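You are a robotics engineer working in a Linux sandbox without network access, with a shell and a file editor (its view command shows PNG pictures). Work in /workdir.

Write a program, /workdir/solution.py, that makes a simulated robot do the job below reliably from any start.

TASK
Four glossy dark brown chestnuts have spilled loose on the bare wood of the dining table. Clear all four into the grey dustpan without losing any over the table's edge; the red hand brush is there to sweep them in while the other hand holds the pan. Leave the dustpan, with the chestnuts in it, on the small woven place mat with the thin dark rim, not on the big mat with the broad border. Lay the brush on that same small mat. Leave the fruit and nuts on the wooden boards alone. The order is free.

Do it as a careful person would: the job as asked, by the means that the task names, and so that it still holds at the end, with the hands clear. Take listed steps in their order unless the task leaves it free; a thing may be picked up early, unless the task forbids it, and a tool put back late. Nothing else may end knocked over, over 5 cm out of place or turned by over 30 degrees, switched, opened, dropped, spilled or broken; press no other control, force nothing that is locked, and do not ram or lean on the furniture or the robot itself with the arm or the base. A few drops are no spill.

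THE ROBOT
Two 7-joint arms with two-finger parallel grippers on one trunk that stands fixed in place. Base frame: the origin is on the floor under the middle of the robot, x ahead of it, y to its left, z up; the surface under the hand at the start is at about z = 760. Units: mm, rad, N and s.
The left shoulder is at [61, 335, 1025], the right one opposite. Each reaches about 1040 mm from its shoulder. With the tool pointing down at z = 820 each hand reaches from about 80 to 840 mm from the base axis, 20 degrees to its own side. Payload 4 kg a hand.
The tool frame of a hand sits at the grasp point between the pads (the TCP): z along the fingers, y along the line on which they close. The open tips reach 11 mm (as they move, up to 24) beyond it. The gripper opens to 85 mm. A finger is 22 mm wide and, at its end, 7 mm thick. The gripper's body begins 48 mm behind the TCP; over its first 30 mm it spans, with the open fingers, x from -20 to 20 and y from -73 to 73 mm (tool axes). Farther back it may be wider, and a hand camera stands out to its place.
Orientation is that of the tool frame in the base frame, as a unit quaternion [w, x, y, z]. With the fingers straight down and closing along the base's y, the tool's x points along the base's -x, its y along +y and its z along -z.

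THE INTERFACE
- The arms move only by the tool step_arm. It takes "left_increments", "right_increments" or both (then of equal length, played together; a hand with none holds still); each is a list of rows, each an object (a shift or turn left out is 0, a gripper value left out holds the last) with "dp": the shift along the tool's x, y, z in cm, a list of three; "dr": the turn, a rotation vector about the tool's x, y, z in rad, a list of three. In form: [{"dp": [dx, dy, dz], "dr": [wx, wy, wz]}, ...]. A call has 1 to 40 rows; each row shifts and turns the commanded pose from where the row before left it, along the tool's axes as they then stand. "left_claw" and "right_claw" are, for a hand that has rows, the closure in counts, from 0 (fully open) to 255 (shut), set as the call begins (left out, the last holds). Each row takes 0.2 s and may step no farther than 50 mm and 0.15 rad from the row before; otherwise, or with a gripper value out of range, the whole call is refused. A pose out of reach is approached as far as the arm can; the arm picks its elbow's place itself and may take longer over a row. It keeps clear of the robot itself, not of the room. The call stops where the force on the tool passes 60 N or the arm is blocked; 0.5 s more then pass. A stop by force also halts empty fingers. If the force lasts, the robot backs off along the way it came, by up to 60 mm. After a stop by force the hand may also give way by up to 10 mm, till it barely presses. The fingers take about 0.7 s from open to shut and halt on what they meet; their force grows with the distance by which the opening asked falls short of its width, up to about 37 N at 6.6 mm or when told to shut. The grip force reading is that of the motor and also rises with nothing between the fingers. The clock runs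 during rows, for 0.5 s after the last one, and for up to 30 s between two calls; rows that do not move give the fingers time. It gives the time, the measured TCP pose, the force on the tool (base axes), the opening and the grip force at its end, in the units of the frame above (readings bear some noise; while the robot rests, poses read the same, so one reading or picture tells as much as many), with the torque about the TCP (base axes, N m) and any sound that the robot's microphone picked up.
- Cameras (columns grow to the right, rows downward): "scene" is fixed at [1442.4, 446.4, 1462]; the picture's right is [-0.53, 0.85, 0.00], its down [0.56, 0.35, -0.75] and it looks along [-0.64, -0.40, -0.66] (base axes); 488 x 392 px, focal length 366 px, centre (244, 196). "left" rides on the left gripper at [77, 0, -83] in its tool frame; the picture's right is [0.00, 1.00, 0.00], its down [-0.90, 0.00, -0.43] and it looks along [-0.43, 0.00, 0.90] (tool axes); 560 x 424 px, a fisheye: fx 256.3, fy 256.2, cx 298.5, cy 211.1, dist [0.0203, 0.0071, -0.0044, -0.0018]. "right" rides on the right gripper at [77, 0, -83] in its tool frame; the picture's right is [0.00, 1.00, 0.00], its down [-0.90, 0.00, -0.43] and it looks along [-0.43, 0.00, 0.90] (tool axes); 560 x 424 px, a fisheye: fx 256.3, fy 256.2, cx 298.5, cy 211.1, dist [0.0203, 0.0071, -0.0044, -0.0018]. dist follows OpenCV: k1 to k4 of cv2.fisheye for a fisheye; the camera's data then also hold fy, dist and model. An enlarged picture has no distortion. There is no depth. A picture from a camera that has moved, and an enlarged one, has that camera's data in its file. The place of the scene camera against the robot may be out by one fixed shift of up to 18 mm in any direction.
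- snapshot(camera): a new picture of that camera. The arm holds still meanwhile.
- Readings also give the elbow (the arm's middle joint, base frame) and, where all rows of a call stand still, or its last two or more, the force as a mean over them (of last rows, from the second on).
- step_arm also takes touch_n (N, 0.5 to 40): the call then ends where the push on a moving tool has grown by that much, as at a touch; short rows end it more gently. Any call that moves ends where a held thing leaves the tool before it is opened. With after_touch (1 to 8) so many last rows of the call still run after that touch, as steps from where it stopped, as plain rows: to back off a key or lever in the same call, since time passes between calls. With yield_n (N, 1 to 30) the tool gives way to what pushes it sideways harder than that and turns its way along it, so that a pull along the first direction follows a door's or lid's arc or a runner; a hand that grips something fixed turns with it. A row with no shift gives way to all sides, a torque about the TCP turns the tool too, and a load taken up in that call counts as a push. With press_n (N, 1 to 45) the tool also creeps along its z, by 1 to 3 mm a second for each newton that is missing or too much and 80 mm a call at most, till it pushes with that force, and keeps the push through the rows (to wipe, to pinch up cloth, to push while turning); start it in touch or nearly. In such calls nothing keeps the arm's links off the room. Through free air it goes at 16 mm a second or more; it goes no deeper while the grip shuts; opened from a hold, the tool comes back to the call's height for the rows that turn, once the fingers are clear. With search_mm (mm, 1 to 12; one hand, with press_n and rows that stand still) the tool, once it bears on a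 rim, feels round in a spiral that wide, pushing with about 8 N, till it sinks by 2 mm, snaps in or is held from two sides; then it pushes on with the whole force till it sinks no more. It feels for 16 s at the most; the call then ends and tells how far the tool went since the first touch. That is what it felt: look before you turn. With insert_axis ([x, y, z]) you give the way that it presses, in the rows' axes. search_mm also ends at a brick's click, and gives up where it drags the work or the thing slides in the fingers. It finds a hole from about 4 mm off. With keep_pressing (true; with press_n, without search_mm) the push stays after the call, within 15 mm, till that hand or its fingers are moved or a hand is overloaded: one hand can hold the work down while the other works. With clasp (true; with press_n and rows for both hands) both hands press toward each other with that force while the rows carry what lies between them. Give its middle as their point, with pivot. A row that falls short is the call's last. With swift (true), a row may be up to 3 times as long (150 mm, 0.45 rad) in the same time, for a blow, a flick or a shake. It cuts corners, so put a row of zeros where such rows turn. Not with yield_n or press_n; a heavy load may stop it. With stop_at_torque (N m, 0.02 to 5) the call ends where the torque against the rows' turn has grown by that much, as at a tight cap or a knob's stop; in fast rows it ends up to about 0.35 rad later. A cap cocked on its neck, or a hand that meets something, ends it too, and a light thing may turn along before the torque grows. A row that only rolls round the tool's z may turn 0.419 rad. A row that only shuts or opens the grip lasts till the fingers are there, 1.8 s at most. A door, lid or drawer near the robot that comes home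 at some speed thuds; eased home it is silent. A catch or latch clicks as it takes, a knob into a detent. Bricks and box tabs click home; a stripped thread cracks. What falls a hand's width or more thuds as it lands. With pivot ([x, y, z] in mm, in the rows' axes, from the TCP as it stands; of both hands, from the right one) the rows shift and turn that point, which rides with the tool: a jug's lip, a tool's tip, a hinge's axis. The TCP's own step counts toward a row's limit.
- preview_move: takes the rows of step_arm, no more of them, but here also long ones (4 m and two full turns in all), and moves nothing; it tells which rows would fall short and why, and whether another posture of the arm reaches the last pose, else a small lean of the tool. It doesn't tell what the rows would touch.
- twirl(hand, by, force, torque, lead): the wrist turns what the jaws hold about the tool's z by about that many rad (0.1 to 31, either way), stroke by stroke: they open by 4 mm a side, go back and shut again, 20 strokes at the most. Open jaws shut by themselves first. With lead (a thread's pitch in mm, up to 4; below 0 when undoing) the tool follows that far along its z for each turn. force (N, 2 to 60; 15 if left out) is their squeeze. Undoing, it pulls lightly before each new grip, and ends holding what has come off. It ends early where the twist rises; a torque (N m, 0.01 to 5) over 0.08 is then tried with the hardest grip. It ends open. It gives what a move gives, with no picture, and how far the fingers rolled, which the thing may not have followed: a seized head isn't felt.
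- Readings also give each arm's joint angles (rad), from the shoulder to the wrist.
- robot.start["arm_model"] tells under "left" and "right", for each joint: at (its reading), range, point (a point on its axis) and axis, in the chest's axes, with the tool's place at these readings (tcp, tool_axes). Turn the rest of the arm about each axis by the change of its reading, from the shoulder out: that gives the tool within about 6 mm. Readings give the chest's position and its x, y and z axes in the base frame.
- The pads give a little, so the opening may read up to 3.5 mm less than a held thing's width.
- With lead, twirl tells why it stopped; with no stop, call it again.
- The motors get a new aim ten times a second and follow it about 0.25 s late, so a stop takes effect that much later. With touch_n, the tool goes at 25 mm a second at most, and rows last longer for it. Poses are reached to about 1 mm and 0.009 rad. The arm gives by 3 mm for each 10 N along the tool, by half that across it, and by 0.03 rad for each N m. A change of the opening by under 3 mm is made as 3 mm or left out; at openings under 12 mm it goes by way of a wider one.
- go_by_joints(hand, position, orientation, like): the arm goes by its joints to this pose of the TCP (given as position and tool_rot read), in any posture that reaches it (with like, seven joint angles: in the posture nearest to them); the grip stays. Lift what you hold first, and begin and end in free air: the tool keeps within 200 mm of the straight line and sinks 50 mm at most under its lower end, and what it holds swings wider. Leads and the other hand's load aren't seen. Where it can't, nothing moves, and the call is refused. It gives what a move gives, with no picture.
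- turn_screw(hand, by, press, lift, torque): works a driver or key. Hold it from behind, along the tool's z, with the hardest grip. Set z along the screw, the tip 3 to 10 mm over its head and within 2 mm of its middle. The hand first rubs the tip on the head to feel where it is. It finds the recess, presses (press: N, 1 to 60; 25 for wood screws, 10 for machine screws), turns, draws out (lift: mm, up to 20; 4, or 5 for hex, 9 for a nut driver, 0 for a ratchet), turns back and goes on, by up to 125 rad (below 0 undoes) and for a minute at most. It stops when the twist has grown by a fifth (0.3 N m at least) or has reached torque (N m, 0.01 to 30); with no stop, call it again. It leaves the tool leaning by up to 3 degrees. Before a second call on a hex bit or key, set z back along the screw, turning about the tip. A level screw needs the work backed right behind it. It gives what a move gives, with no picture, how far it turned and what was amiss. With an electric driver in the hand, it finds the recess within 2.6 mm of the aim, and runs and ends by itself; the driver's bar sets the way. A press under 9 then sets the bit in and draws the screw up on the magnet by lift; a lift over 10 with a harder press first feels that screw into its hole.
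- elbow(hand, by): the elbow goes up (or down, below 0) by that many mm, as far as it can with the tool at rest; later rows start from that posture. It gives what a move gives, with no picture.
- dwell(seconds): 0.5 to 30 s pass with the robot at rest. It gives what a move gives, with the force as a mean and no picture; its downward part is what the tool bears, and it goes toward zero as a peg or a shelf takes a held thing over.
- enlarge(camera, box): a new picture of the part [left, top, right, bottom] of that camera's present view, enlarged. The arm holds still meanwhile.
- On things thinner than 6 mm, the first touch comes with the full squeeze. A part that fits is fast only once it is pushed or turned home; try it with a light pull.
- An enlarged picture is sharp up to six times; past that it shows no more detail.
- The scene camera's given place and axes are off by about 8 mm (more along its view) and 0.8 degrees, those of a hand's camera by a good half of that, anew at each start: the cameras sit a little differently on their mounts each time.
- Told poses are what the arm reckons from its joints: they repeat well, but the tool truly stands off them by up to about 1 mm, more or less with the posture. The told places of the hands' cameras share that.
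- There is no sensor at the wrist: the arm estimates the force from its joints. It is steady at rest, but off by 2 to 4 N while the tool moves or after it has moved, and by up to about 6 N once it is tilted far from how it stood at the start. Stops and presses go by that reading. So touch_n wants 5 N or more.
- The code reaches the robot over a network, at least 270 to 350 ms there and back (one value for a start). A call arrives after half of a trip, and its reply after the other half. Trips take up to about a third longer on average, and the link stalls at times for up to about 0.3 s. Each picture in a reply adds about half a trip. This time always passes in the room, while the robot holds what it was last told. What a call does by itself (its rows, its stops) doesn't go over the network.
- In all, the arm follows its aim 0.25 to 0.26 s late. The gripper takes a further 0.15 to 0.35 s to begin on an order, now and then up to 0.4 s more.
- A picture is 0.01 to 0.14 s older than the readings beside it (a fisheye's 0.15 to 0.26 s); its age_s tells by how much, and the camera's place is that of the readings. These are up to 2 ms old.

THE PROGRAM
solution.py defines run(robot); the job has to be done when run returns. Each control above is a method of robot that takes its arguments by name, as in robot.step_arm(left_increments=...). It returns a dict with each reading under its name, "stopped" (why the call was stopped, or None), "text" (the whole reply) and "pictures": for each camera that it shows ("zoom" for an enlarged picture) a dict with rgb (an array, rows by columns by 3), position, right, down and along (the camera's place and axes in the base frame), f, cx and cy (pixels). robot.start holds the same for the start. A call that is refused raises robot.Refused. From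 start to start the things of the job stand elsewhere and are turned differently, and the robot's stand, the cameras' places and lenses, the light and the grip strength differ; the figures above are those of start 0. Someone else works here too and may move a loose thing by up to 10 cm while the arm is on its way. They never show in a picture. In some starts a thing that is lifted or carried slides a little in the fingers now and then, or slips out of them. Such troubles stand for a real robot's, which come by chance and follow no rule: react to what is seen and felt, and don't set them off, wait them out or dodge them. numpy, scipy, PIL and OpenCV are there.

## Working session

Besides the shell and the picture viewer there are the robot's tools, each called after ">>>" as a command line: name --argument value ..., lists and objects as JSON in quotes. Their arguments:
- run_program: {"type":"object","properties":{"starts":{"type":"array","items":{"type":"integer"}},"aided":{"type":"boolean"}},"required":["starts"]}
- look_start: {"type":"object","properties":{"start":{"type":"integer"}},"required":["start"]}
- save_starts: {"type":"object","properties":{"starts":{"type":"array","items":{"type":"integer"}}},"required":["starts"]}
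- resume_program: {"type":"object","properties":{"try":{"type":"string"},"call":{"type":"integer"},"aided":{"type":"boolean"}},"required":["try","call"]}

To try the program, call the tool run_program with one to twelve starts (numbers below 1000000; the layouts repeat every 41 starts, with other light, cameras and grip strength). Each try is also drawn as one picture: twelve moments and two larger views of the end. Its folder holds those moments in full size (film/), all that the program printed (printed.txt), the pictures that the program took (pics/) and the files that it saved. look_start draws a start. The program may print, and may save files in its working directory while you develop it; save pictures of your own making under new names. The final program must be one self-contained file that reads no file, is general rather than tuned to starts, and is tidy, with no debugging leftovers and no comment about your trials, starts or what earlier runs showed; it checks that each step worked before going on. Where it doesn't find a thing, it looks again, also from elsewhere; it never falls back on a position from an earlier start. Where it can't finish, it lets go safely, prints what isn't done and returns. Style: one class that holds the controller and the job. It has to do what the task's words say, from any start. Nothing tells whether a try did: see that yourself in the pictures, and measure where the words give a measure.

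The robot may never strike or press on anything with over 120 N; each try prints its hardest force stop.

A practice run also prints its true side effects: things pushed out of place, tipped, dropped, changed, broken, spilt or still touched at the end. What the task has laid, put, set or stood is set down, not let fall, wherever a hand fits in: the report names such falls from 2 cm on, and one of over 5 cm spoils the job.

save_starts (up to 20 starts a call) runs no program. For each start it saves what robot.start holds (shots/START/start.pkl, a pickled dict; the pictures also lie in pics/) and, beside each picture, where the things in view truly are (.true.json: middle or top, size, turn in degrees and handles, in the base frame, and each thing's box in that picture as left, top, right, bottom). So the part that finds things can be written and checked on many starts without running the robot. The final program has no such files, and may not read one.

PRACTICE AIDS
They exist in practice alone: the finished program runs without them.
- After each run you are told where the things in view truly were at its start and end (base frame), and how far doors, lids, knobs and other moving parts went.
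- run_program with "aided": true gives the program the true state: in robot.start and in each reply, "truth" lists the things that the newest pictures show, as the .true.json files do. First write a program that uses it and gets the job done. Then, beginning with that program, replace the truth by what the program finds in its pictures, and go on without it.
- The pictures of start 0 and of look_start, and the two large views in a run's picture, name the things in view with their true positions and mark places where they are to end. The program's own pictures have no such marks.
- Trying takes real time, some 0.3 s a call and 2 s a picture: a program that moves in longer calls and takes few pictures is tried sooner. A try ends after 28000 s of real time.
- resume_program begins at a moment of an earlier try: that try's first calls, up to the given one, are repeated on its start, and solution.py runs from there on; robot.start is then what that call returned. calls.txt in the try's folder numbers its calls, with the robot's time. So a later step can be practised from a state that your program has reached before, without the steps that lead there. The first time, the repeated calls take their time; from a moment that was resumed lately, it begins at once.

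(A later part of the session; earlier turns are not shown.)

```bash
cd /workdir; cat src/b_vision.py
```

```text
# ---------------------------------------------------------------- vision

def lens_curve(picture, angle):
    k, square = picture["dist"], angle * angle
    return angle * (1 + square * (k[0] + square * (k[1] + square * (k[2] + square * k[3]))))


def project(picture, points):
    offset = (points - picture["position"]).astype(np.float32)
    x, y, z = (offset @ np.float32(picture[axis]) for axis in ("right", "down", "along"))
    if "dist" in picture:
        radius = np.hypot(x, y) + 1e-6
        scale = lens_curve(picture, np.minimum(np.arctan2(radius, z), 1.5)) / radius
    else:
        scale = 1 / np.maximum(z, 1e-3)
    return (np.float32(picture["cx"] + picture["f"] * scale * x),
            np.float32(picture["cy"] + picture.get("fy", picture["f"]) * scale * y))


def pixel_rays(picture, step):
    """Unit rays through every step-th pixel, and their angles off the camera's axis."""
    rows, columns = picture["rgb"].shape[:2]
    v, u = np.mgrid[0:rows:step, 0:columns:step] + (step - 1) / 2
    x, y = (u - picture["cx"]) / picture["f"], (v - picture["cy"]) / picture["f"]
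    radius = np.hypot(x, y) + 1e-9
    if "dist" in picture:
        angles = np.linspace(0, 1.5, 150)
        angle = np.interp(radius, lens_curve(picture, angles), angles)
    else:
        angle = np.arctan(radius)
    side = np.sin(angle) / radius
    axes = np.array([picture[axis] for axis in ("right", "down", "along")])
    return np.stack([x * side, y * side, np.cos(angle)], -1) @ axes, angle


def behind_fingers(rays, eye, gap):
    """Which rays of a hand camera, all in the tool's frame, meet its own gripper."""
    half, tip = gap / 2, 24 - 13 * (gap / 85) ** 2
    hidden = np.zeros(rays.shape[:2], bool)
    for x in (17, 0, -14):
        reach = (x - eye[0]) / np.minimum(rays[..., 0], -1e-3)
        y, back = np.abs(eye[1] + reach * rays[..., 1]), tip - eye[2] - reach * rays[..., 2]
        window = (y < half - 10 - 0.55 * np.maximum(back - 32, 0)) & (back < tip + 40)
        hidden |= (back > -5) & (y < half + 18 + 0.75 * back) & ~window
    return hidden


def behind_balls(rays, eye, balls):
    hidden = np.zeros(rays.shape[:2], bool)
    for *centre, radius in balls:
        offset = np.array(centre) - eye
        hidden |= rays @ offset > np.sqrt(max(offset @ offset - radius ** 2, 0))
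    return hidden


def tint(rgb):
    """Hue (0 yellow, 1 red; a sheen leaves it as it is) and depth of a warm colour."""
    red, green, blue = np.moveaxis(rgb, -1, 0)
    return (red - green) / np.maximum(red - blue, 4), (red - blue) / red


def make_view(picture, arm_balls, tool=None):
    """A picture laid onto the table's plane, as maps of how well each colour fits.

    Its weight is 0 where the robot or the picture's border hides the table.
    """
    eye = np.asarray(picture["position"], float)
    rgb = cv2.GaussianBlur(np.float32(picture["rgb"]), (0, 0), 0.7) + 5
    rays, angle = pixel_rays(picture, 2)
    hidden = behind_balls(rays, eye, arm_balls) | (angle > 1.02) | (rays[..., 2] > -0.3)
    if tool is not None:
        position, rotation, gap = tool
        hidden |= behind_fingers(rays @ rotation, (eye - position) @ rotation, gap)
    clear = cv2.resize(np.float32(~hidden), rgb.shape[1::-1])

    hue, depth = tint(rgb)
    wood = rgb[(clear > 0.99) & (depth > 0.55) & (hue > 0.28) & (hue < 0.54)]
    red, green, blue = np.median(wood, 0) if len(wood) > 3000 else (137, 100, 47)
    rgb[..., 0] *= np.clip((green - WOOD_HUE * blue) / (1 - WOOD_HUE) / red, 0.87, 1.13)

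    u, v = project(picture, np.dstack([GRID, np.full(SHAPE, TABLE, np.float32)]))
    seen = cv2.remap(clear, u, v, cv2.INTER_LINEAR) > 0.99
    top = cv2.remap(rgb, u, v, cv2.INTER_LINEAR, borderMode=cv2.BORDER_REPLICATE)
    hue, depth = tint(top)
    light = np.log(top[..., 1] / np.float32(green))
    glare = ramp(top[..., 1], 150, 200) * ramp(depth, 0.45, 0.3)
    steep = (eye[2] - TABLE) / np.hypot(length(GRID - np.float32(eye[:2])), eye[2] - TABLE)
    return SimpleNamespace(
        eye=eye, weight=np.float32(seen * steep ** 2 * (1 - 0.9 * glare)),
        hue=hue, depth=depth, light=light,
        red=ramp(hue, 0.74, 0.84) * ramp(depth, 0.3, 0.5),
        grey=ramp(depth, 0.22, 0.1) * ramp(light, -1.35, -1.05),
        brown=(ramp(hue, 0.5, 0.58) * ramp(hue, 0.85, 0.77) * ramp(depth, 0.15, 0.3)
               * ramp(light, 0.1, -0.3)))


def cast(view, points):
    """Where points (x, y, height above the table) appear on the table's plane."""
    height = view.eye[2] - TABLE
    scale = height / np.maximum(height - points[..., 2:3], 15)
    return view.eye[:2] + (points[..., :2] - view.eye[:2]) * scale


def raised(view, layer, height, cell=CELL):
    """One of a view's maps as it falls on the plane that far above the table."""
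    scale = (view.eye[2] - TABLE) / (view.eye[2] - TABLE - height)
    row, column = cell_of(view.eye) * (1 - scale)
    step = scale * cell / CELL
    size = (int(SHAPE[1] * CELL / cell), int(SHAPE[0] * CELL / cell))
    return cv2.warpAffine(layer, np.array([[step, 0, column], [0, step, row]]), size,
                          flags=cv2.INTER_LINEAR | cv2.WARP_INVERSE_MAP)


def agreement(views, parts, place):
    """How well the views show a thing's parts at a place, and the most that they could."""
    total = most = 0.0
    placed = [to_base(place, points) for _, points in parts]
    for view in views:
        outlines = [cast(view, points) for points in placed]
        cells = cell_of(np.concatenate(outlines))
        low = np.clip(np.floor(cells.min(0)).astype(int), 0, SHAPE)
        high = np.clip(np.ceil(cells.max(0)).astype(int) + 1, 0, SHAPE)
        window = np.s_[low[0]:high[0], low[1]:high[1]]
        if not view.weight[window].any():
            continue
        labels = np.zeros(high - low, np.uint8)
        for number, outline in enumerate(outlines, 1):
            fill(labels, outline, number, corner=low)
        for number, (colour, _) in enumerate(parts, 1):
            inside = labels == number
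            weight = view.weight[window][inside]
            if colour == "shaded":
                total += weight @ view.grey[window][inside]
            elif colour != "bristle":
                total += weight @ (2 * getattr(view, colour)[window][inside] - 1)
                most += weight.sum()
    return total, most


def climb(value, start, steps, last):
    """Pattern search for the highest value, down to that share of the first steps."""
    best, top = np.array(start, float), value(start)
    moves = np.concatenate([steps, -np.asarray(steps)])
    share = 1.0
    while share >= last:
        improved = False
        for move in moves:
            trial = best + move * share
            result = value(trial)
            if result > top:
                best, top, improved = trial, result, True
        share *= 1.0 if improved else 0.5
    return best, top


def refine(views, look, place, step=12.0):
    """Fit a thing's outline to the views, beginning at a place.

    The cameras sit a little off their marks, so each view may then shift it slightly.
    """
    parts = LOOKS[look]
    views = sorted(views, key=lambda view: -agreement([view], parts, place)[1])[:5]
    along, across = heading(place[2]), heading(place[2] + np.pi / 2)
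    steps = np.array([(*along, 0), (*across, 0), (0, 0, 1 / 130),
                      (*across * 0.6, 1 / 130), (*across * -0.6, 1 / 130)])
    joint, _ = climb(lambda p: agreement(views, parts, p)[0], place, step * steps, 0.7 / step)
    fits = []
    for view in views:
        stiffness = agreement([view], parts, joint)[1] / 30 ** 2
        own, _ = climb(lambda p: agreement([view], parts, p)[0]
                       - stiffness * length(p[:2] - joint[:2]) ** 2, joint, 4 * steps[:2], 0.25)
        fits.append((*own, *agreement([view], parts, own)))
    fits = np.array(fits)
    total, most = fits[:, 3:].sum(0)
    return SimpleNamespace(look=look, place=np.average(fits[:, :3], 0, fits[:, 4] + 1e-6),
                           total=total, seen=most * CELL ** 2, quality=total / max(most, 1e-6))


def best_matches(layer, cell, stencil, yaws, count):
    """The places where a stencil (a function of local x and y) fits a map best."""
    half = int(360 / cell)
    offsets = cell * (np.moveaxis(np.indices((2 * half + 1,) * 2), 0, -1) - half)
    found = []
    for yaw in yaws:
        kernel = np.float32(stencil(*np.moveaxis(to_local((0, 0, yaw), offsets), -1, 0)))
        response = cv2.filter2D(layer, -1, kernel, borderType=cv2.BORDER_CONSTANT)
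        index = np.unravel_index(response.argmax(), response.shape)
        found.append((response[index], np.array([*(ORIGIN + cell * np.array(index)), yaw])))
    chosen = []
    for _, place in sorted(found, key=lambda item: -item[0]):
        if all(length(place[:2] - other[:2]) > 100 or abs(wrap(place[2] - other[2])) > 0.7
               for other in chosen):
            chosen.append(place)
    return chosen[:count]


def find_thing(views, name):
    """Search the whole table for the pan or the brush; None if it doesn't show."""
    def pan(x, y):
        body = (np.abs(x - 64) < 107) & (np.abs(y) < 122)
        near = (np.abs(x - 64) < 150) & (np.abs(y) < 165)
        return np.where(body | ((np.abs(x + 105) < 65) & (np.abs(y) < 12)), 1.0, -0.7 * near)

    def brush(x, y):
        return np.where((np.abs(x) < 142) & (np.abs(y) < 16), 1.0,
                        -0.5 * ((np.abs(x) < 170) & (np.abs(y) < 45)))

    fits = []
    for look in (look for look in LOOKS if look.startswith(name)):
        colour, height, stencil = (("grey", 20, pan) if name == "pan" else
                                   ("red", 62 if look == "brush" else 25, brush))
        layer = sum(raised(view, cv2.blur(getattr(view, colour) * view.weight, (3, 3)), height, 7.5)
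                    for view in views)
        for place in best_matches(layer, 7.5, stencil, np.arange(36) * np.pi / 18, 4):
            fits.append(refine(views, look, place, 24.0))
    best = max(fits, key=lambda fit: fit.total)
    return best if best.quality > 0.4 and best.seen > 1500 else None


def find_mat(views):
    """The place of the small mat, by its size and its thin dark rim; None if it doesn't show."""
    weight = sum(view.weight for view in views) + 0.05
    woven = rim = 0
    for view in views:
        hue, depth = cv2.blur(view.hue, (5, 5)), cv2.blur(view.depth, (5, 5))
        streaks = cv2.blur(np.abs(view.light - cv2.blur(view.light, (5, 5))), (9, 9))
        woven += view.weight * (ramp(depth, 0.58, 0.48) * ramp(depth, 0.15, 0.25)
                                * ramp(hue, 0.6, 0.52) * ramp(streaks, 0.01, 0.03))
        smooth = cv2.GaussianBlur(view.light, (0, 0), 1.0)
        groove = cv2.morphologyEx(smooth, cv2.MORPH_BLACKHAT, disc(4))
        rim += view.weight * ramp(groove, 0.1, 0.5) * ramp(view.depth, 0.5, 0.3)
    woven, rim = np.float32(woven / weight), np.float32(rim / weight)

    def stencil(x, y):
        beyond = np.maximum(np.abs(x) - MAT_SIZE[0] / 2, np.abs(y) - MAT_SIZE[1] / 2)
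        return np.where(beyond < 0, 1.0, -1.5 * (beyond < 35))

    half = MAT_SIZE / 2 - 4
    run = np.linspace(-1, 1, 60)
    sides = np.array([half * p for s in (-1, 1) for p in
                      (np.stack([run, run * 0 + s], -1), np.stack([run * 0 + s, run], -1))])

    def on_rim(layer, place):
        cells = cell_of(to_base(place, sides.reshape(-1, 2))).T
        return ndimage.map_coordinates(layer, cells, order=1).reshape(4, -1).mean(1)

    fits = []
    blurs = [cv2.GaussianBlur(rim, (0, 0), sigma) for sigma in (6, 2.5, 1)]
    coarse = raised(views[0], cv2.blur(woven, (4, 4)), 0, 10.0)
    for place in best_matches(coarse, 10.0, stencil, np.arange(36) * np.pi / 36, 4):
        for layer in blurs:
            place, _ = climb(lambda p: on_rim(layer, p).sum(), place, np.diag([8, 8, 0.03]), 0.05)
        inside = sample(woven, to_base(place, sides.reshape(-1, 2) * 0.7)).mean()
        fits.append((np.sort(on_rim(blurs[-1], place))[1:].mean() * min(inside, 0.5), place))
    value, place = max(fits, key=lambda fit: fit[0])
    return place if value > 0.06 else None


def find_edge(views):
    """The table's near edge, as a place on it whose x points onto the table."""
    floor = np.max([(view.hue > 0.56) & (view.depth > 0.3) & (view.weight > 0.25)
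                    for view in views], 0)
    seen = np.max([view.weight > 0.25 for view in views], 0) & (length(GRID) < 1100)
    points, votes = GRID[seen][::3], 2.0 * floor[seen][::3] - 1
    step = np.sign(np.arange(-24, 25))

    def best_line(yaw):
        bands = np.clip(np.rint(points @ heading(yaw) / CELL), 0, 500).astype(int)
        response = np.convolve(np.bincount(bands, votes, 501), step, "same")[80:400]
        return response.max(), (80 + response.argmax()) * CELL

    yaw = max(np.arange(-1.4, 1.41, 0.04), key=lambda a: best_line(a)[0])
    yaw = max(yaw + np.arange(-0.04, 0.041, 0.004), key=lambda a: best_line(a)[0])
    return np.array([*(best_line(yaw)[1] * heading(yaw)), yaw])


def outline_of(view, things, margin):
    """Where things, given as (look, place), hide the table in a view."""
    mask = np.zeros(SHAPE, np.uint8)
    for look, place in things:
        for _, points in LOOKS[look]:
            fill(mask, cast(view, to_base(place, points)), 1)
    return cv2.dilate(mask, disc(round(margin / CELL))) > 0


def nut_maps(views, hiders):
    """How much each cell looks like a chestnut's middle, and how well it is seen."""
    radius = CELL * length(np.moveaxis(np.indices((29, 29)), 0, -1) - 14)
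    core, ring = (np.float32(m / m.sum()) for m in (radius < 13, (radius > 22) & (radius < 33)))
    total, support = np.zeros(SHAPE, np.float32), np.zeros(SHAPE, np.float32)
    for view in views:
        shown = ~outline_of(view, hiders, 3)
        weight = cv2.erode(raised(view, view.weight * shown, 11), disc(4))
        odd = np.maximum(ramp(view.hue, 0.48, 0.56) * ramp(view.depth, 0.15, 0.3),
                         ramp(view.light, -0.7, -1.1)) * shown * (view.weight > 0)
        score = (cv2.filter2D(raised(view, view.brown, 11), -1, core)
                 - cv2.filter2D(raised(view, odd, 11), -1, ring))
        total += weight * (cv2.dilate(score, disc(2)) * 0.8 + score * 0.2)
        support += weight
    return total / (support + 0.1), support


def peaks(layer, least, count):
    """The highest peaks of a map as rows of x, y and height, a chestnut's width apart."""
    layer, found = layer.copy(), []
    while len(found) < count and layer.max() > least:
        row, column = np.unravel_index(layer.argmax(), SHAPE)
        found.append((*GRID[row, column], layer[row, column]))
        cv2.circle(layer, (int(column), int(row)), round(26 / CELL), 0, -1)
    return np.reshape(found, (-1, 3))


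def find_heights(views, edge, things):
    """How high other things stand around the table, on the coarse grid.

    Space is free where a view looks through it onto bare wood, the floor or one of the things.
    """
    levels = np.arange(0, 201, 20)
    free = np.zeros((len(levels),) + COARSE_GRID.shape[:2], bool)
    inside = to_local(edge, GRID)[..., 0]
    for view in views:
        wood = ((view.hue > 0.32) & (view.hue < 0.56) & (view.depth > 0.3) & (view.depth < 0.8)
                & (view.light > -0.9))
        floor = (view.hue > 0.52) & (view.depth > 0.2)
        bare = (wood & (inside > -15)) | (floor & (inside < 15)) | outline_of(view, things, 15)
        bare = cv2.morphologyEx(np.uint8(bare), cv2.MORPH_CLOSE, disc(2)) * (view.weight > 0.12)
        bare = np.float32(cv2.erode(bare, disc(2)))
        free |= np.array([raised(view, bare, level, COARSE) > 0.5 for level in levels])
    standing = np.logical_and.accumulate(~free).sum(0) * 20.0
    beside = np.where(free[:6].all(0), 0.0, 110.0)
    heights = np.float32(np.where(inside[::4, ::4] > 0, standing, beside))
    return ndimage.grey_opening(heights, 2)
```

```bash
cd /workdir; cat src/c_plan.py
```

```text
# ---------------------------------------------------------------- planning

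SHOULDER = {"left": np.array([60.0, 335.0, 1025.0]), "right": np.array([60.0, -335.0, 1025.0])}
UPPER_ARM, FOREARM, WRIST = 421.0, 314.0, 309.5
REACH = 728.0
SWING = 130.0          # mm of way that a turn of one rad counts for
REGRIP = 500.0         # mm of way that a change of grip counts for
HEAD = 60.0            # the middle of the bristles along the brush
BEHIND = 34.0          # from a chestnut's middle to the brush's face where that comes down
DEEP = 78.0            # how far into the pan the brush's face goes
WORK_HAND = {"pan": "left", "brush": "right"}
OTHER = {"pan": "brush", "brush": "pan"}


def string(start, end, radius):
    """Balls (x, y, z, radius) along a line."""
    count = int(length(np.subtract(end, start)) / (1.4 * radius)) + 2
    return np.column_stack([np.linspace(start, end, count), np.full(count, radius)])


def make_grips(name, ways):
    """Grips from rows of: grasp point, the camera's side, tilts, width, cost, fit for the work."""
    return [SimpleNamespace(name=name, hand=hand, point=np.array(point, float), yaw=yaw, tilt=tilt,
                            width=width, cost=cost, work=work and hand == WORK_HAND[name])
            for hand in HANDS for point, yaw, tilts, width, cost, work in ways for tilt in tilts]


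def pan_body():
    ways = [((-85, 0, 44), 0, (0.75,), 22, 0, True), ((-85, 0, 44), 0, (0.35,), 22, 60, True),
            ((-85, 0, 44), 0, (0, 0.95), 22, 100, False),
            ((-100, 0, 47), np.pi, (0, 0.4), 22, 60, False)]
    for wall in (-121, 121):
        ways += [((20, wall, 34), np.pi, (0, 0.4, 0.75), 3, 130, False),
                 ((45, wall, 28), np.pi, (1.0,), 3, 400, False),
                 ((20, wall, 35), 0, (0, 0.4), 3, 140, False),
                 ((-42, 0.55 * wall, 38), -np.copysign(np.pi / 2, wall), (0.4, 0.8), 3, 180, False)]
    balls = np.concatenate([
        mirrored(string((160, 111, 8), (-32, 111, 44), 14)),
        string((-32, -90, 44), (-32, 90, 44), 14), string((160, -90, 0), (160, 90, 0), 14),
        mirrored(string((10, 50, 0), (115, 50, 0), 50)), string((-55, 0, 44), (-160, 0, 55), 13)])
    return SimpleNamespace(balls=balls, grips=make_grips("pan", ways),
                           foot=box(-10, 100, 55, 0, 0), middle=np.array([[45.0, 0]]), overhang=-25)


def brush_body(side):
    """The brush on its bristles (side 0), or toppled with them pointing to that side."""
    y, z = (-24 * side, 26) if side else (0, 62)
    ways = [((-45, y, z), 0, (0.3,), 22, 0, True), ((-45, y, z), 0, (0.7,), 22, 100, True),
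            ((-45, y, z), np.pi, (0,), 22, 100, True), ((-45, y, z), np.pi, (0.4,), 22, 60, False),
            ((-45, y, z), 0, (0,), 22, 40, False), ((-105, y, z + 4), 0, (0.8,), 22, 300, False)]
    if side:
        balls = np.concatenate([mirrored(string((0, 19, 18), (122, 19, 18), 21)),
                                string((-30, y, 18), (-130, 1.2 * y, 18), 13)])
    else:
        ways += [((30, 0, 56), np.pi, (0, 0.4, 0.8), 36, 70, False),
                 ((60, 0, 56), 0, (0, 0.5), 36, 100, False),
                 ((100, 0, 56), np.pi, (0.4, 0.8), 36, 250, False)]
        balls = np.concatenate([string((0, 0, 45), (122, 0, 45), 21),
                                string((-30, 0, 60), (-130, 0, 66), 13)])
    face = 39.0 if side else 19.0
    return SimpleNamespace(balls=balls, grips=make_grips("brush", ways),
                           foot=box(-14, 136, face, 0, 0), middle=np.array([[25.0, 0]]), overhang=60,
                           face=face, sides=np.array([side] if side else [1, -1], float))


BODIES = {"pan": pan_body(), "brush": brush_body(0),
          "brush, bristles left": brush_body(1), "brush, bristles right": brush_body(-1)}


def upright(yaw, tilt):
    """Tool axes with the camera toward yaw and the fingers leaning that way by tilt."""
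    c, s = np.cos(tilt), np.sin(tilt)
    return turn(np.multiply.outer(yaw, [0, 0, 1.0])) @ np.array([[c, 0, s], [0, -1, 0], [s, 0, -c]])


def tool_pose(grip, places, lift=0.0):
    places = np.asarray(places, float)
    position = to_base(places, grip.point[None])[..., 0, :] + [0, 0, TABLE + lift]
    return position, upright(places[..., 2] + grip.yaw, grip.tilt)


def dot(a, b):
    return (a * b).sum(-1)


def posture(hand, position, rotation):
    """The arm with its elbow up: wrist, elbow, the tool's roll, and the slack to its limits."""
    x, y, z = np.moveaxis(rotation, -1, 0)
    wrist = position - WRIST * z
    far = length(wrist - SHOULDER[hand])[..., None]
    along = (wrist - SHOULDER[hand]) / far
    side = np.cross([0, 0, 1.0], along)
    side /= length(side)[..., None] + 1e-9
    out = np.minimum((UPPER_ARM ** 2 - FOREARM ** 2 + far ** 2) / (2 * far), UPPER_ARM)
    elbow = SHOULDER[hand] + out * along + np.sqrt(UPPER_ARM ** 2 - out ** 2) * np.cross(along, side)
    forearm = (wrist - elbow) / length(wrist - elbow)[..., None]
    straight = dot(forearm, z)
    hinge = side - (dot(side, z) / (1.001 + straight))[..., None] * (forearm + z)
    roll = np.arctan2(dot(hinge, x), -dot(hinge, y))
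    slack = np.min([REACH - far[..., 0], far[..., 0] - 280, wrist[..., 0] - 90,
                    200 * (straight + 0.33), 200 * (2.7 - np.abs(roll))], 0)
    return wrist, elbow, roll, slack


def arm_balls(hand, position, rotation, gap, elbow=None):
    """Balls (x, y, height above the table, radius) that stand for a hand and its arm."""
    wrist, elbow_up = posture(hand, position, rotation)[:2]
    elbow = elbow_up if elbow is None else elbow
    own = np.concatenate([
        mirrored([(0, gap / 2 + 3, 11, 12), (0, gap / 2 + 10, -20, 17), (0, 46, -58, 26)]),
        [(77, 0, -95, 30), (0, 0, -100, 45), (0, 0, -160, 48), (0, 0, -230, 48)]])
    centres = [position[..., None, :] + own[:, :3] @ np.swapaxes(rotation, -1, -2)]
    for start, end in ((wrist, elbow), (elbow, SHOULDER[hand])):
        shares = np.arange(4)[:, None] / 4
        centres.append(start[..., None, :] + shares * (end - start)[..., None, :])
    centres = np.concatenate(centres, -2) - [0, 0, TABLE]
    radii = np.broadcast_to(np.append(own[:, 3], [55.0] * 8), centres.shape[:-1])
    return np.concatenate([centres, radii[..., None]], -1)


def obstacle_field(heights):
    """Distance to the other things, with a margin, in cells of (height, x, y)."""
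    grown = np.maximum(cv2.dilate(heights, disc(2)), cv2.dilate(heights * (heights > 90), disc(3)))
    solid = COARSE * np.arange(34)[:, None, None] < grown + COARSE * (grown > 0)
    field = np.full((76,) + heights.shape, 120, np.float32)
    field[:34] = np.minimum(COARSE * ndimage.distance_transform_edt(~solid) - COARSE / 2, 120)
    return field


def voxel_of(points):
    return np.concatenate([points[..., 2:3] / COARSE, cell_of(points, COARSE)], -1)


def balls_of(thing):
    """Balls that stand for a thing and for the arm that holds it."""
    balls = to_base(thing.place, BODIES[thing.look].balls)
    if thing.grip is None:
        return balls
    pose = tool_pose(thing.grip, thing.place)
    return np.concatenate([balls, arm_balls(thing.grip.hand, *pose, thing.grip.width)], -2)


def make_space(scene, balls=()):
    """The room that is left beside the other things, these balls and the chestnuts."""
    field = scene.field.copy()

    def add(ball):
        middle, reach = voxel_of(ball), ball[3] / COARSE + 8
        window = tuple(slice(int(np.clip(m - reach, 0, n)), int(np.clip(m + reach + 1, 0, n)))
                       for m, n in zip(middle, field.shape))
        apart = np.sqrt(sum((axis - m) ** 2 for axis, m in zip(np.ogrid[window], middle)))
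        np.minimum(field[window], COARSE * apart - ball[3] - 6, out=field[window])

    for ball in balls:
        add(ball)
    flat = field[:10].min(0)
    nut_gap = np.full(flat.shape, 200.0)
    for nut in scene.nuts:
        add(np.array([*nut, 0, 12]))
        nut_gap = np.minimum(nut_gap, length(COARSE_GRID - nut) - NUT_RADIUS)
    return SimpleNamespace(field=field, flats=np.stack([flat, nut_gap]), edge=scene.edge,
                           mat=scene.mat, nuts=scene.nuts, refused=scene.refused)


def on_table(space, points):
    return to_local(space.edge, points)[..., 0]


def on_mat(space, points):
    return (MAT_SIZE / 2 - np.abs(to_local(space.mat, points))).min(-1)


def toll(slack, comfort):
    """0 with comfortable slack, 3 with almost none, and no way without."""
    return np.where(slack > 0, 3 * ramp(slack, comfort, 0) ** 2, np.inf)


def way_between(a, b):
    return np.hypot(length(a[..., :2] - b[..., :2]), SWING * wrap(a[..., 2] - b[..., 2]))


def thing_room(space, look, places):
    """How far a thing keeps from obstacles and from chestnuts, and its weight from the edge."""
    body = BODIES[look]
    balls = to_base(places, body.balls)
    room, nuts = (sample(space.flats, balls, COARSE) - balls[..., 3]).min(-1)
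    inland = on_table(space, to_base(places, body.middle))[..., 0]
    return np.minimum(room, inland + body.overhang), nuts, inland


def arm_room(space, grip, places):
    """The least slack of the arm in its limits and beside obstacles."""
    position, rotation = tool_pose(grip, places.reshape(-1, 3))
    slack = posture(grip.hand, position, rotation)[3]
    for hand, spot, axes in space.refused:
        if hand == grip.hand:
            apart = length(position - spot) + 150 * length((rotation - axes).reshape(-1, 9))
            slack = np.minimum(slack, apart - 70)
    able = slack > -80
    balls = arm_balls(grip.hand, position[able], rotation[able], grip.width + 30)
    index = np.clip(np.rint(voxel_of(balls)).astype(int), 0, np.array(space.field.shape) - 1)
    clear = (space.field[tuple(np.moveaxis(index, -1, 0))] - balls[..., 3]).min(-1)
    slack[able] = np.minimum(slack[able], clear)
    return slack.reshape(places.shape[:-1])


def rest_room(space, look, places):
    """How well a thing can be left at places: on the table, level and clear of chestnuts."""
    foot = to_base(places, BODIES[look].foot)
    room = np.minimum(on_table(space, foot).min(-1) - 5, thing_room(space, look, places)[1] - 10)
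    if look == "brush":
        inside = on_mat(space, foot)
        room = np.minimum(room, np.maximum(inside.min(-1), -inside.max(-1)) - 5)
    return room


def excused(slack, places, start_slack, start):
    """A thing that is already in a tight spot may leave it."""
    return slack + max(4 - start_slack, 0) * ramp(way_between(places, start), 150, 70)


def thing_toll(space, thing, places):
    room, nuts, inland = thing_room(space, thing.look, places)
    room = excused(room, places, thing_room(space, thing.look, thing.place)[0], thing.place)
    return 1 + toll(room, 35) + 3 * ramp(nuts, 20, 5) + 5 * ramp(inland, 70, 0)


def arm_toll(space, thing, grip, places):
    slack = arm_room(space, grip, places)
    if grip is thing.grip:
        slack = excused(slack, places, arm_room(space, grip, thing.place), thing.place)
    return toll(slack, 25)


def line(a, b, step=8.0):
    """Places from a to b, turning the short way."""
    change = np.append(b[:2] - a[:2], wrap(b[2] - a[2]))
    return a + np.linspace(0, 1, int(way_between(a, b) / step) + 2)[:, None] * change


def trace(path, step=8.0):
    return np.concatenate([path[:1]] + [line(a, b, step)[1:] for a, b in zip(path, path[1:])])


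def line_cost(space, thing, grip, a, b):
    places = line(a, b)
    tolls = thing_toll(space, thing, places) + arm_toll(space, thing, grip, places)
    return tolls.mean() * max(way_between(a, b), 1e-3)


def straighten(space, thing, grip, path):
    """Cut the corners of a path wherever that costs no more."""
    steps = [min(line_cost(space, thing, grip, a, b), 12 * way_between(a, b))
             for a, b in zip(path, path[1:])]
    kept = [0]
    while kept[-1] < len(path) - 1:
        first = kept[-1]
        kept.append(next((last for last in range(len(path) - 1, first + 1, -1)
                          if line_cost(space, thing, grip, path[first], path[last])
                          <= 1.05 * sum(steps[first:last])), first + 1))
    return path[kept]


def all_places(xs, ys):
    return np.stack(np.meshgrid(xs, ys, np.arange(24) * np.pi / 12), -1).reshape(-1, 3)


def lattice(space, step):
    places = all_places(np.arange(100, 1200, step), np.arange(-1150, 1151, step))
    return places[(on_table(space, places) > -70) & (length(places[:, :2]) < 1180)]


def plan_legs(space, thing, grips, end, end_cost):
    """The cheapest legs that take a thing to an end, with a change of grip between them.

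    end is a place to try beside the lattice, and end_cost(grip, places, is_end) is the cost of
    stopping at places. None if there is no way.
    """
    held = thing.grip
    if held and end_cost(held, end[None], np.array([True]))[0] == 0:
        if line_cost(space, thing, held, thing.place, end) < 2 * way_between(thing.place, end) + 100:
            return [SimpleNamespace(grip=held, path=np.array([thing.place, end]), leave=False)]
    nodes = np.concatenate([[thing.place, end], lattice(space, 25.0)])
    base = thing_toll(space, thing, nodes)
    usable = np.isfinite(base)
    nodes, base, is_end = nodes[usable], base[usable], (np.arange(len(nodes)) == 1)[usable]
    count = len(nodes)
    tree = cKDTree(np.column_stack([nodes[:, :2], SWING * heading(nodes[:, 2])]))
    a, b = tree.query_pairs(44, output_type="ndarray").T
    span = way_between(nodes[a], nodes[b]) + 0.01
    rest = REGRIP + 40 * toll(rest_room(space, thing.look, nodes), 25)
    grips = list(grips) + ([held] if held else [])
    tolls = [arm_toll(space, thing, grip, nodes) for grip in grips]

    arrival = np.where(np.arange(count) == 0, 0.0, np.inf)
    stages, best = [], (np.inf, 0, 0, 0)
    while len(stages) < 5 and arrival.min() < best[0]:
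        costs, parents = np.full((len(grips), count), np.inf), {}
        for number, (grip, extra) in enumerate(zip(grips, tolls)):
            entry = arrival + (0 if grip is held else grip.cost + 120 * extra)
            sources = np.flatnonzero(np.isfinite(entry))
            if not len(sources) or (held and (grip is held) == bool(stages)):
                continue
            weight = span * (base[a] + extra[a] + base[b] + extra[b]) / 2
            ok = np.isfinite(weight)
            graph = sparse.csr_matrix(
                (np.concatenate([weight[ok], weight[ok], entry[sources] + 1]),
                 (np.concatenate([a[ok], b[ok], np.full(len(sources), count)]),
                  np.concatenate([b[ok], a[ok], sources]))), (count + 1, count + 1))
            reached, parents[number] = dijkstra(graph, indices=count, return_predecessors=True)
            costs[number] = reached[:count] + 60 * extra
            near = np.flatnonzero(costs[number] < best[0])
            if len(near):
                total = costs[number, near] + end_cost(grip, nodes[near], is_end[near])
                best = min(best, (total.min(), len(stages), number, near[total.argmin()]))
        stages.append((parents, costs.argmin(0)))
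        arrival = costs.min(0) + rest
    if not np.isfinite(best[0]):
        return None

    _, last, number, node = best
    legs = []
    for stage in range(last, -1, -1):
        number = number if stage == last else stages[stage][1][node]
        parents, path = stages[stage][0][number], [node]
        while parents[path[-1]] != count:
            path.append(parents[path[-1]])
        node = path[-1]
        legs.insert(0, SimpleNamespace(grip=grips[number], leave=stage < last, path=straighten(
            space, thing, grips[number], nodes[path[::-1]])))
    return legs


def changed(thing, **values):
    return SimpleNamespace(**{**vars(thing), **values})


def after(things, legs):
    """The things as they will be after these legs."""
    things = dict(things)
    for leg in legs:
        things[leg.grip.name] = changed(things[leg.grip.name], place=leg.path[-1],
                                        grip=None if leg.leave else changed(leg.grip))
    return things


def free_grips(thing, other):
    """Grips by a hand that doesn't hold the other thing, and that spare the thing's load."""
    return [grip for grip in BODIES[thing.look].grips
            if not (other and other.grip and other.grip.hand == grip.hand)
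            and (length(thing.load - grip.point[:2]) > 50 * (grip.width < 10)).all()]


def plan_bring(scene, things, name, goals):
    """Legs that bring a thing to its goal, the other one making way or freeing its hand."""
    thing, other, goal = things[name], things[OTHER[name]], goals[name]

    def arrived(grip, _, is_end):
        fits = goal.grip is None or same_grip(grip, goal.grip)
        return np.where(is_end & fits, 0, np.inf)

    def plan(beside, hands_beside):
        space = make_space(scene, balls_of(beside) if beside else ())
        return plan_legs(space, thing, free_grips(thing, hands_beside), goal.place, arrived)

    legs = plan(other, other)
    if legs and len(legs) <= 3:
        return legs
    wished = plan(None, other) or (other.grip and plan(None, None))
    if not wished or (legs and len(legs) <= len(wished) + 1):
        return legs
    swept = make_space(scene, np.concatenate([
        balls_of(changed(thing, place=place, grip=leg.grip))
        for leg in wished for place in trace(leg.path, 60.0)]))
    needed = {leg.grip.hand for leg in wished}

    def aside(grip, places, is_end):
        stays = rest_room(swept, other.look, places) if grip.hand in needed else arm_room(
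            swept, grip, places)
        return (60 * (toll(thing_room(swept, other.look, places)[0] - 15, 30) + toll(stays, 20))
                + np.where(is_end, 0, 300) + REGRIP * (not grip.work and grip.hand not in needed))

    first = plan_legs(make_space(scene, balls_of(thing)), other, free_grips(other, thing),
                      goals[OTHER[name]].place, aside)
    if not first:
        return legs
    first[-1].leave = first[-1].grip.hand in needed
    other = after(things, first)[OTHER[name]]
    second = plan(other, other)
    return first + second if second else legs


def same_grip(a, b):
    return all(np.array_equal(value, vars(b)[key]) for key, value in vars(a).items())


def plan_goals(scene, things, goals):
    """Legs that bring pan and brush to their goals; a goal without a grip is to be left there."""
    legs = []
    for name in ("pan", "brush", "pan", "brush", "pan"):
        thing, goal = after(things, legs)[name], goals[name]
        there = way_between(thing.place, goal.place) < 1
        if there and (same_grip(thing.grip, goal.grip) if thing.grip and goal.grip
                      else thing.grip is goal.grip):
            continue
        more = plan_bring(scene, after(things, legs), name, goals) if len(legs) < 10 else None
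        if not more:
            return None
        more[-1].leave = goal.grip is None
        legs += more
    brush = after(things, legs)["brush"]
    return legs if way_between(brush.place, goals["brush"].place) < 1 else None


def in_frame(frames, x, y, yaw):
    """Places given in the frames of other places; all broadcast."""
    frames = np.asarray(frames, float)
    c, s = np.cos(frames[..., 2]), np.sin(frames[..., 2])
    return np.stack(np.broadcast_arrays(frames[..., 0] + c * x - s * y,
                                        frames[..., 1] + s * x + c * y, frames[..., 2] + yaw), -1)


def work_grips(space, thing, places):
    """For each row of places, the cheapest working grip that holds the thing at all of them."""
    grips = [grip for grip in BODIES[thing.look].grips if grip.work]
    costs = np.array([
        60 * toll(arm_room(space, grip, places).min(-1), 25)
        + (grip.cost if not thing.grip else 0 if same_grip(grip, thing.grip) else grip.cost + REGRIP)
        for grip in grips])
    return costs.min(0), np.array(grips, object)[costs.argmin(0)]


def rate_strokes(space, brush, frames, first, last, across, side):
    """Strokes along the -x of frames: the brush's face from first to last, its middle at across.

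    Gives each one's places, cost and grip, and which chestnuts it takes along.
    """
    along = first[:, None] + (last - first)[:, None] * np.linspace(0, 1, 7)
    places = in_frame(frames[:, None], along + BODIES[brush.look].face,
                      (across - side * HEAD)[:, None], side[:, None] * np.pi / 2)
    room, nut_room, inland = thing_room(space, brush.look, places)
    cost, grips = work_grips(space, brush, places)
    cost += 60 * (toll(room.min(1), 30) + toll(nut_room[:, 0] - 5, 10)) + 0.5 * (first - last)
    cost += 200 * ramp(inland, 40, -20).mean(1)

    x, y = np.moveaxis(to_local(frames[:, None], space.nuts), -1, 0)
    off = np.abs(y - across[:, None])
    met = (x < first[:, None] + 15) & (x > last[:, None] - 25) & (off < 100)
    taken = met & (off < 52)
    start = on_table(space, space.nuts)
    end = on_table(space, in_frame(frames[:, None], last[:, None] - NUT_RADIUS, y, 0))
    inward = -np.cos(frames[:, 2:] - space.edge[2])
    danger = 80 * toll(end - np.minimum(start, 70), 40) + 900 * ramp(start, 70, 30) * ramp(
        inward, 0.5, 0)
    cost += np.where(met, danger + ~taken * (300 + 900 * ramp(start, 90, 40)), 0).sum(1)
    return places, cost, grips, taken


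def rate_pans(space, pan, places):
    """The cost and the grip of holding the pan at places, ready for chestnuts."""
    room, nut_room, _ = thing_room(space, "pan", places)
    cost, grips = work_grips(space, pan, places[:, None])
    way = way_between(places, pan.place)
    cost += np.where(way < 1, 0, 300 + 0.5 * way + 60 * (toll(room, 30) + toll(nut_room - 8, 15)))
    lip = to_base(places, [(PAN_LIP, -70), (PAN_LIP, 70)])
    front = to_base(places, [(x, y) for x in (PAN_LIP, 120, 70) for y in (-PAN_SIDE, 0, PAN_SIDE)])
    cost += 60 * toll(on_table(space, lip).min(-1), 40)
    cost += 250 * ((on_mat(space, front).max(-1) > -5) & (on_mat(space, lip).min(-1) < 5))
    return cost, grips


def rate_sweeps(space, things, pans, x, y):
    """Sweeps into the pan at these places, of a chestnut at x and y in its frame."""
    cost, pan_grips = rate_pans(space, things["pan"], pans)
    sides = BODIES[things["brush"].look].sides
    fit = np.repeat(np.flatnonzero(np.isfinite(cost) & (np.abs(y) < 56) & (x > DEEP)), len(sides))
    pans, cost, pan_grips, x, y = (value[fit] for value in (pans, cost, pan_grips, x, y))
    strokes, extra, grips, taken = rate_strokes(
        space, things["brush"], pans, x + BEHIND, np.full(len(x), DEEP),
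        np.clip(y - np.clip(y, -30, 30), -14, 14), np.resize(sides, len(x)))
    cost += extra + 2 * np.abs(y)
    return [SimpleNamespace(cost=cost[k] - 300 * max(taken[k].sum() - 1, 0), pan=pans[k], inside=True,
                            pan_grip=pan_grips[k], stroke=strokes[k], grip=grips[k], taken=taken[k])
            for k in np.flatnonzero(np.isfinite(cost))]


def direct_sweeps(space, things):
    nuts = space.nuts
    index, yaw, gap, offset = (axis.ravel() for axis in np.meshgrid(
        np.arange(len(nuts)), np.arange(24) * np.pi / 12, [55, 100, 160, 240], [-30, 0, 30]))
    pans = in_frame(np.column_stack([nuts[index], yaw]), -PAN_LIP - gap, offset, 0)
    pans = np.concatenate([[things["pan"].place] * len(nuts), pans])
    return rate_sweeps(space, things, pans,
                       *to_local(pans, nuts[np.append(np.arange(len(nuts)), index)]).T)


def gathering_sweeps(space, things):
    """Strokes that only bring a chestnut in front of the pan, or nearer to there."""
    pans = np.concatenate([[things["pan"].place], lattice(space, 50.0)])
    mouth = PAN_LIP + 110
    ready = rate_sweeps(space, things, pans, np.full(len(pans), mouth), np.zeros(len(pans)))
    if not ready:
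        return []
    mouths = to_base([way.pan for way in ready], [(mouth, 0)])[:, 0]
    index, yaw, far, across, side = (axis.ravel() for axis in np.meshgrid(
        np.arange(len(space.nuts)), np.arange(24) * np.pi / 12, [60.0, 110, 170, 240, 320],
        [-30.0, 0, 30], BODIES[things["brush"].look].sides))
    frames = np.column_stack([space.nuts[index], yaw])
    strokes, cost, grips, taken = rate_strokes(
        space, things["brush"], frames, np.full(len(far), BEHIND), NUT_RADIUS - far, across, side)
    ways = []
    for k in np.flatnonzero(np.isfinite(cost)):
        left = length(mouths - in_frame(frames[k], -far[k], 0, 0)[:2])
        rest = np.array([way.cost for way in ready]) + 5 * np.maximum(left - 25, 0)
        rest[left > length(mouths - frames[k, :2]) - 40] = np.inf
        for best in np.argsort(rest)[:2]:
            ways.append(changed(ready[best], cost=250 + cost[k] + rest[best], stroke=strokes[k],
                                grip=grips[k], taken=taken[k], inside=False))
    return [way for way in ways if np.isfinite(way.cost)]


def keeps_apart(things, way):
    """Whether the brush and its arm stay clear of the pan and its arm all through a stroke."""
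    still = balls_of(changed(things["pan"], place=way.pan, grip=way.pan_grip))
    moving = balls_of(changed(things["brush"], place=way.stroke, grip=way.grip))
    apart = (length(moving[..., None, :3] - still[:, :3]) - moving[..., None, 3] - still[:, 3]).min(0)
    brush, pan = (len(BODIES[things[name].look].balls) for name in ("brush", "pan"))
    return apart[brush:, pan:].min() > 30 and (way.inside or apart.min() > 15)


def plan_sweep(scene, things):
    """The next stroke, and the legs that make pan and brush ready for it; None if there is none."""
    space = make_space(scene)
    ways = direct_sweeps(space, things)
    if min((way.cost for way in ways), default=np.inf) > 600:
        ways += gathering_sweeps(space, things)
    tried = []
    for way in sorted(ways, key=lambda way: way.cost):
        if any(way_between(way.pan, old.pan) + way_between(way.stroke[0], old.stroke[0]) < 120
               for old in tried) or not keeps_apart(things, way):
            continue
        legs = plan_goals(scene, things, {
            "pan": SimpleNamespace(place=way.pan, grip=way.pan_grip),
            "brush": SimpleNamespace(place=way.stroke[0], grip=way.grip)})
        if legs is not None:
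            return way, legs
        tried.append(way)
        if len(tried) == 8:
            break
    return None


def mat_places(space, thing):
    """Places for a thing that lie wholly on the mat, the cheapest first, and their costs."""
    local = all_places(np.arange(-260, 261, 10.0), np.arange(-170, 171, 10.0))
    places = np.concatenate([[thing.place], in_frame(space.mat, *local.T)])
    margin = mat_margin(space, thing.look, places)
    places, margin = places[margin > 8], margin[margin > 8]
    way = way_between(places, thing.place)
    holds = [60 * toll(arm_room(space, grip, places), 25) + grip.cost * (grip is not thing.grip)
             + (0 if grip is thing.grip else 2 * REGRIP if thing.grip else 0)
             for grip in free_grips(thing, None) + ([thing.grip] if thing.grip else [])]
    cost = np.where((way < 1) & (thing.grip is None), -2000,
                    np.min(holds, 0) + 0.5 * way + 150 * toll(margin - 8, 30))
    order = np.argsort(cost)[:np.isfinite(cost).sum()]
    return places[order], cost[order]


def mat_margin(space, look, places):
    return on_mat(space, to_base(places, np.concatenate([p for _, p in LOOKS[look]]))).min(-1)


def plan_tidy(scene, things):
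    """Legs that leave pan and brush on the mat, side by side; None if there are none."""
    space = make_space(scene)
    (pans, pan_cost), (brushes, brush_cost) = (mat_places(space, things[name]) for name in OTHER)
    pans, pan_cost = (value[::len(pans) // 500 + 1] for value in (pans, pan_cost))
    brushes, brush_cost = (value[:6000][::min(len(brushes), 6000) // 1500 + 1]
                           for value in (brushes, brush_cost))
    points = to_base(brushes, BODIES[things["brush"].look].balls)
    cost = np.empty((len(pans), len(brushes)))
    for row, pan in enumerate(pans):
        local = to_local(pan, points)
        apart = np.min([length(np.maximum(np.abs(local - middle) - half, 0)) for middle, half in
                        (((64, 0), (108, PAN_SIDE)), ((-107, 0), (65, 11)))], 0) - points[..., 3]
        cost[row] = pan_cost[row] + brush_cost + 100 * toll(apart.min(-1) - 20, 40)
    for _ in range(8):
        if not np.isfinite(cost).any():
            break
        row, column = np.unravel_index(cost.argmin(), cost.shape)
        legs = plan_goals(scene, things, {
            "pan": SimpleNamespace(place=pans[row], grip=None),
            "brush": SimpleNamespace(place=brushes[column], grip=None)})
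        if legs is not None:
            return legs
        cost[way_between(pans, pans[row])[:, None] + way_between(brushes, brushes[column]) < 120] = np.inf
    return None
```

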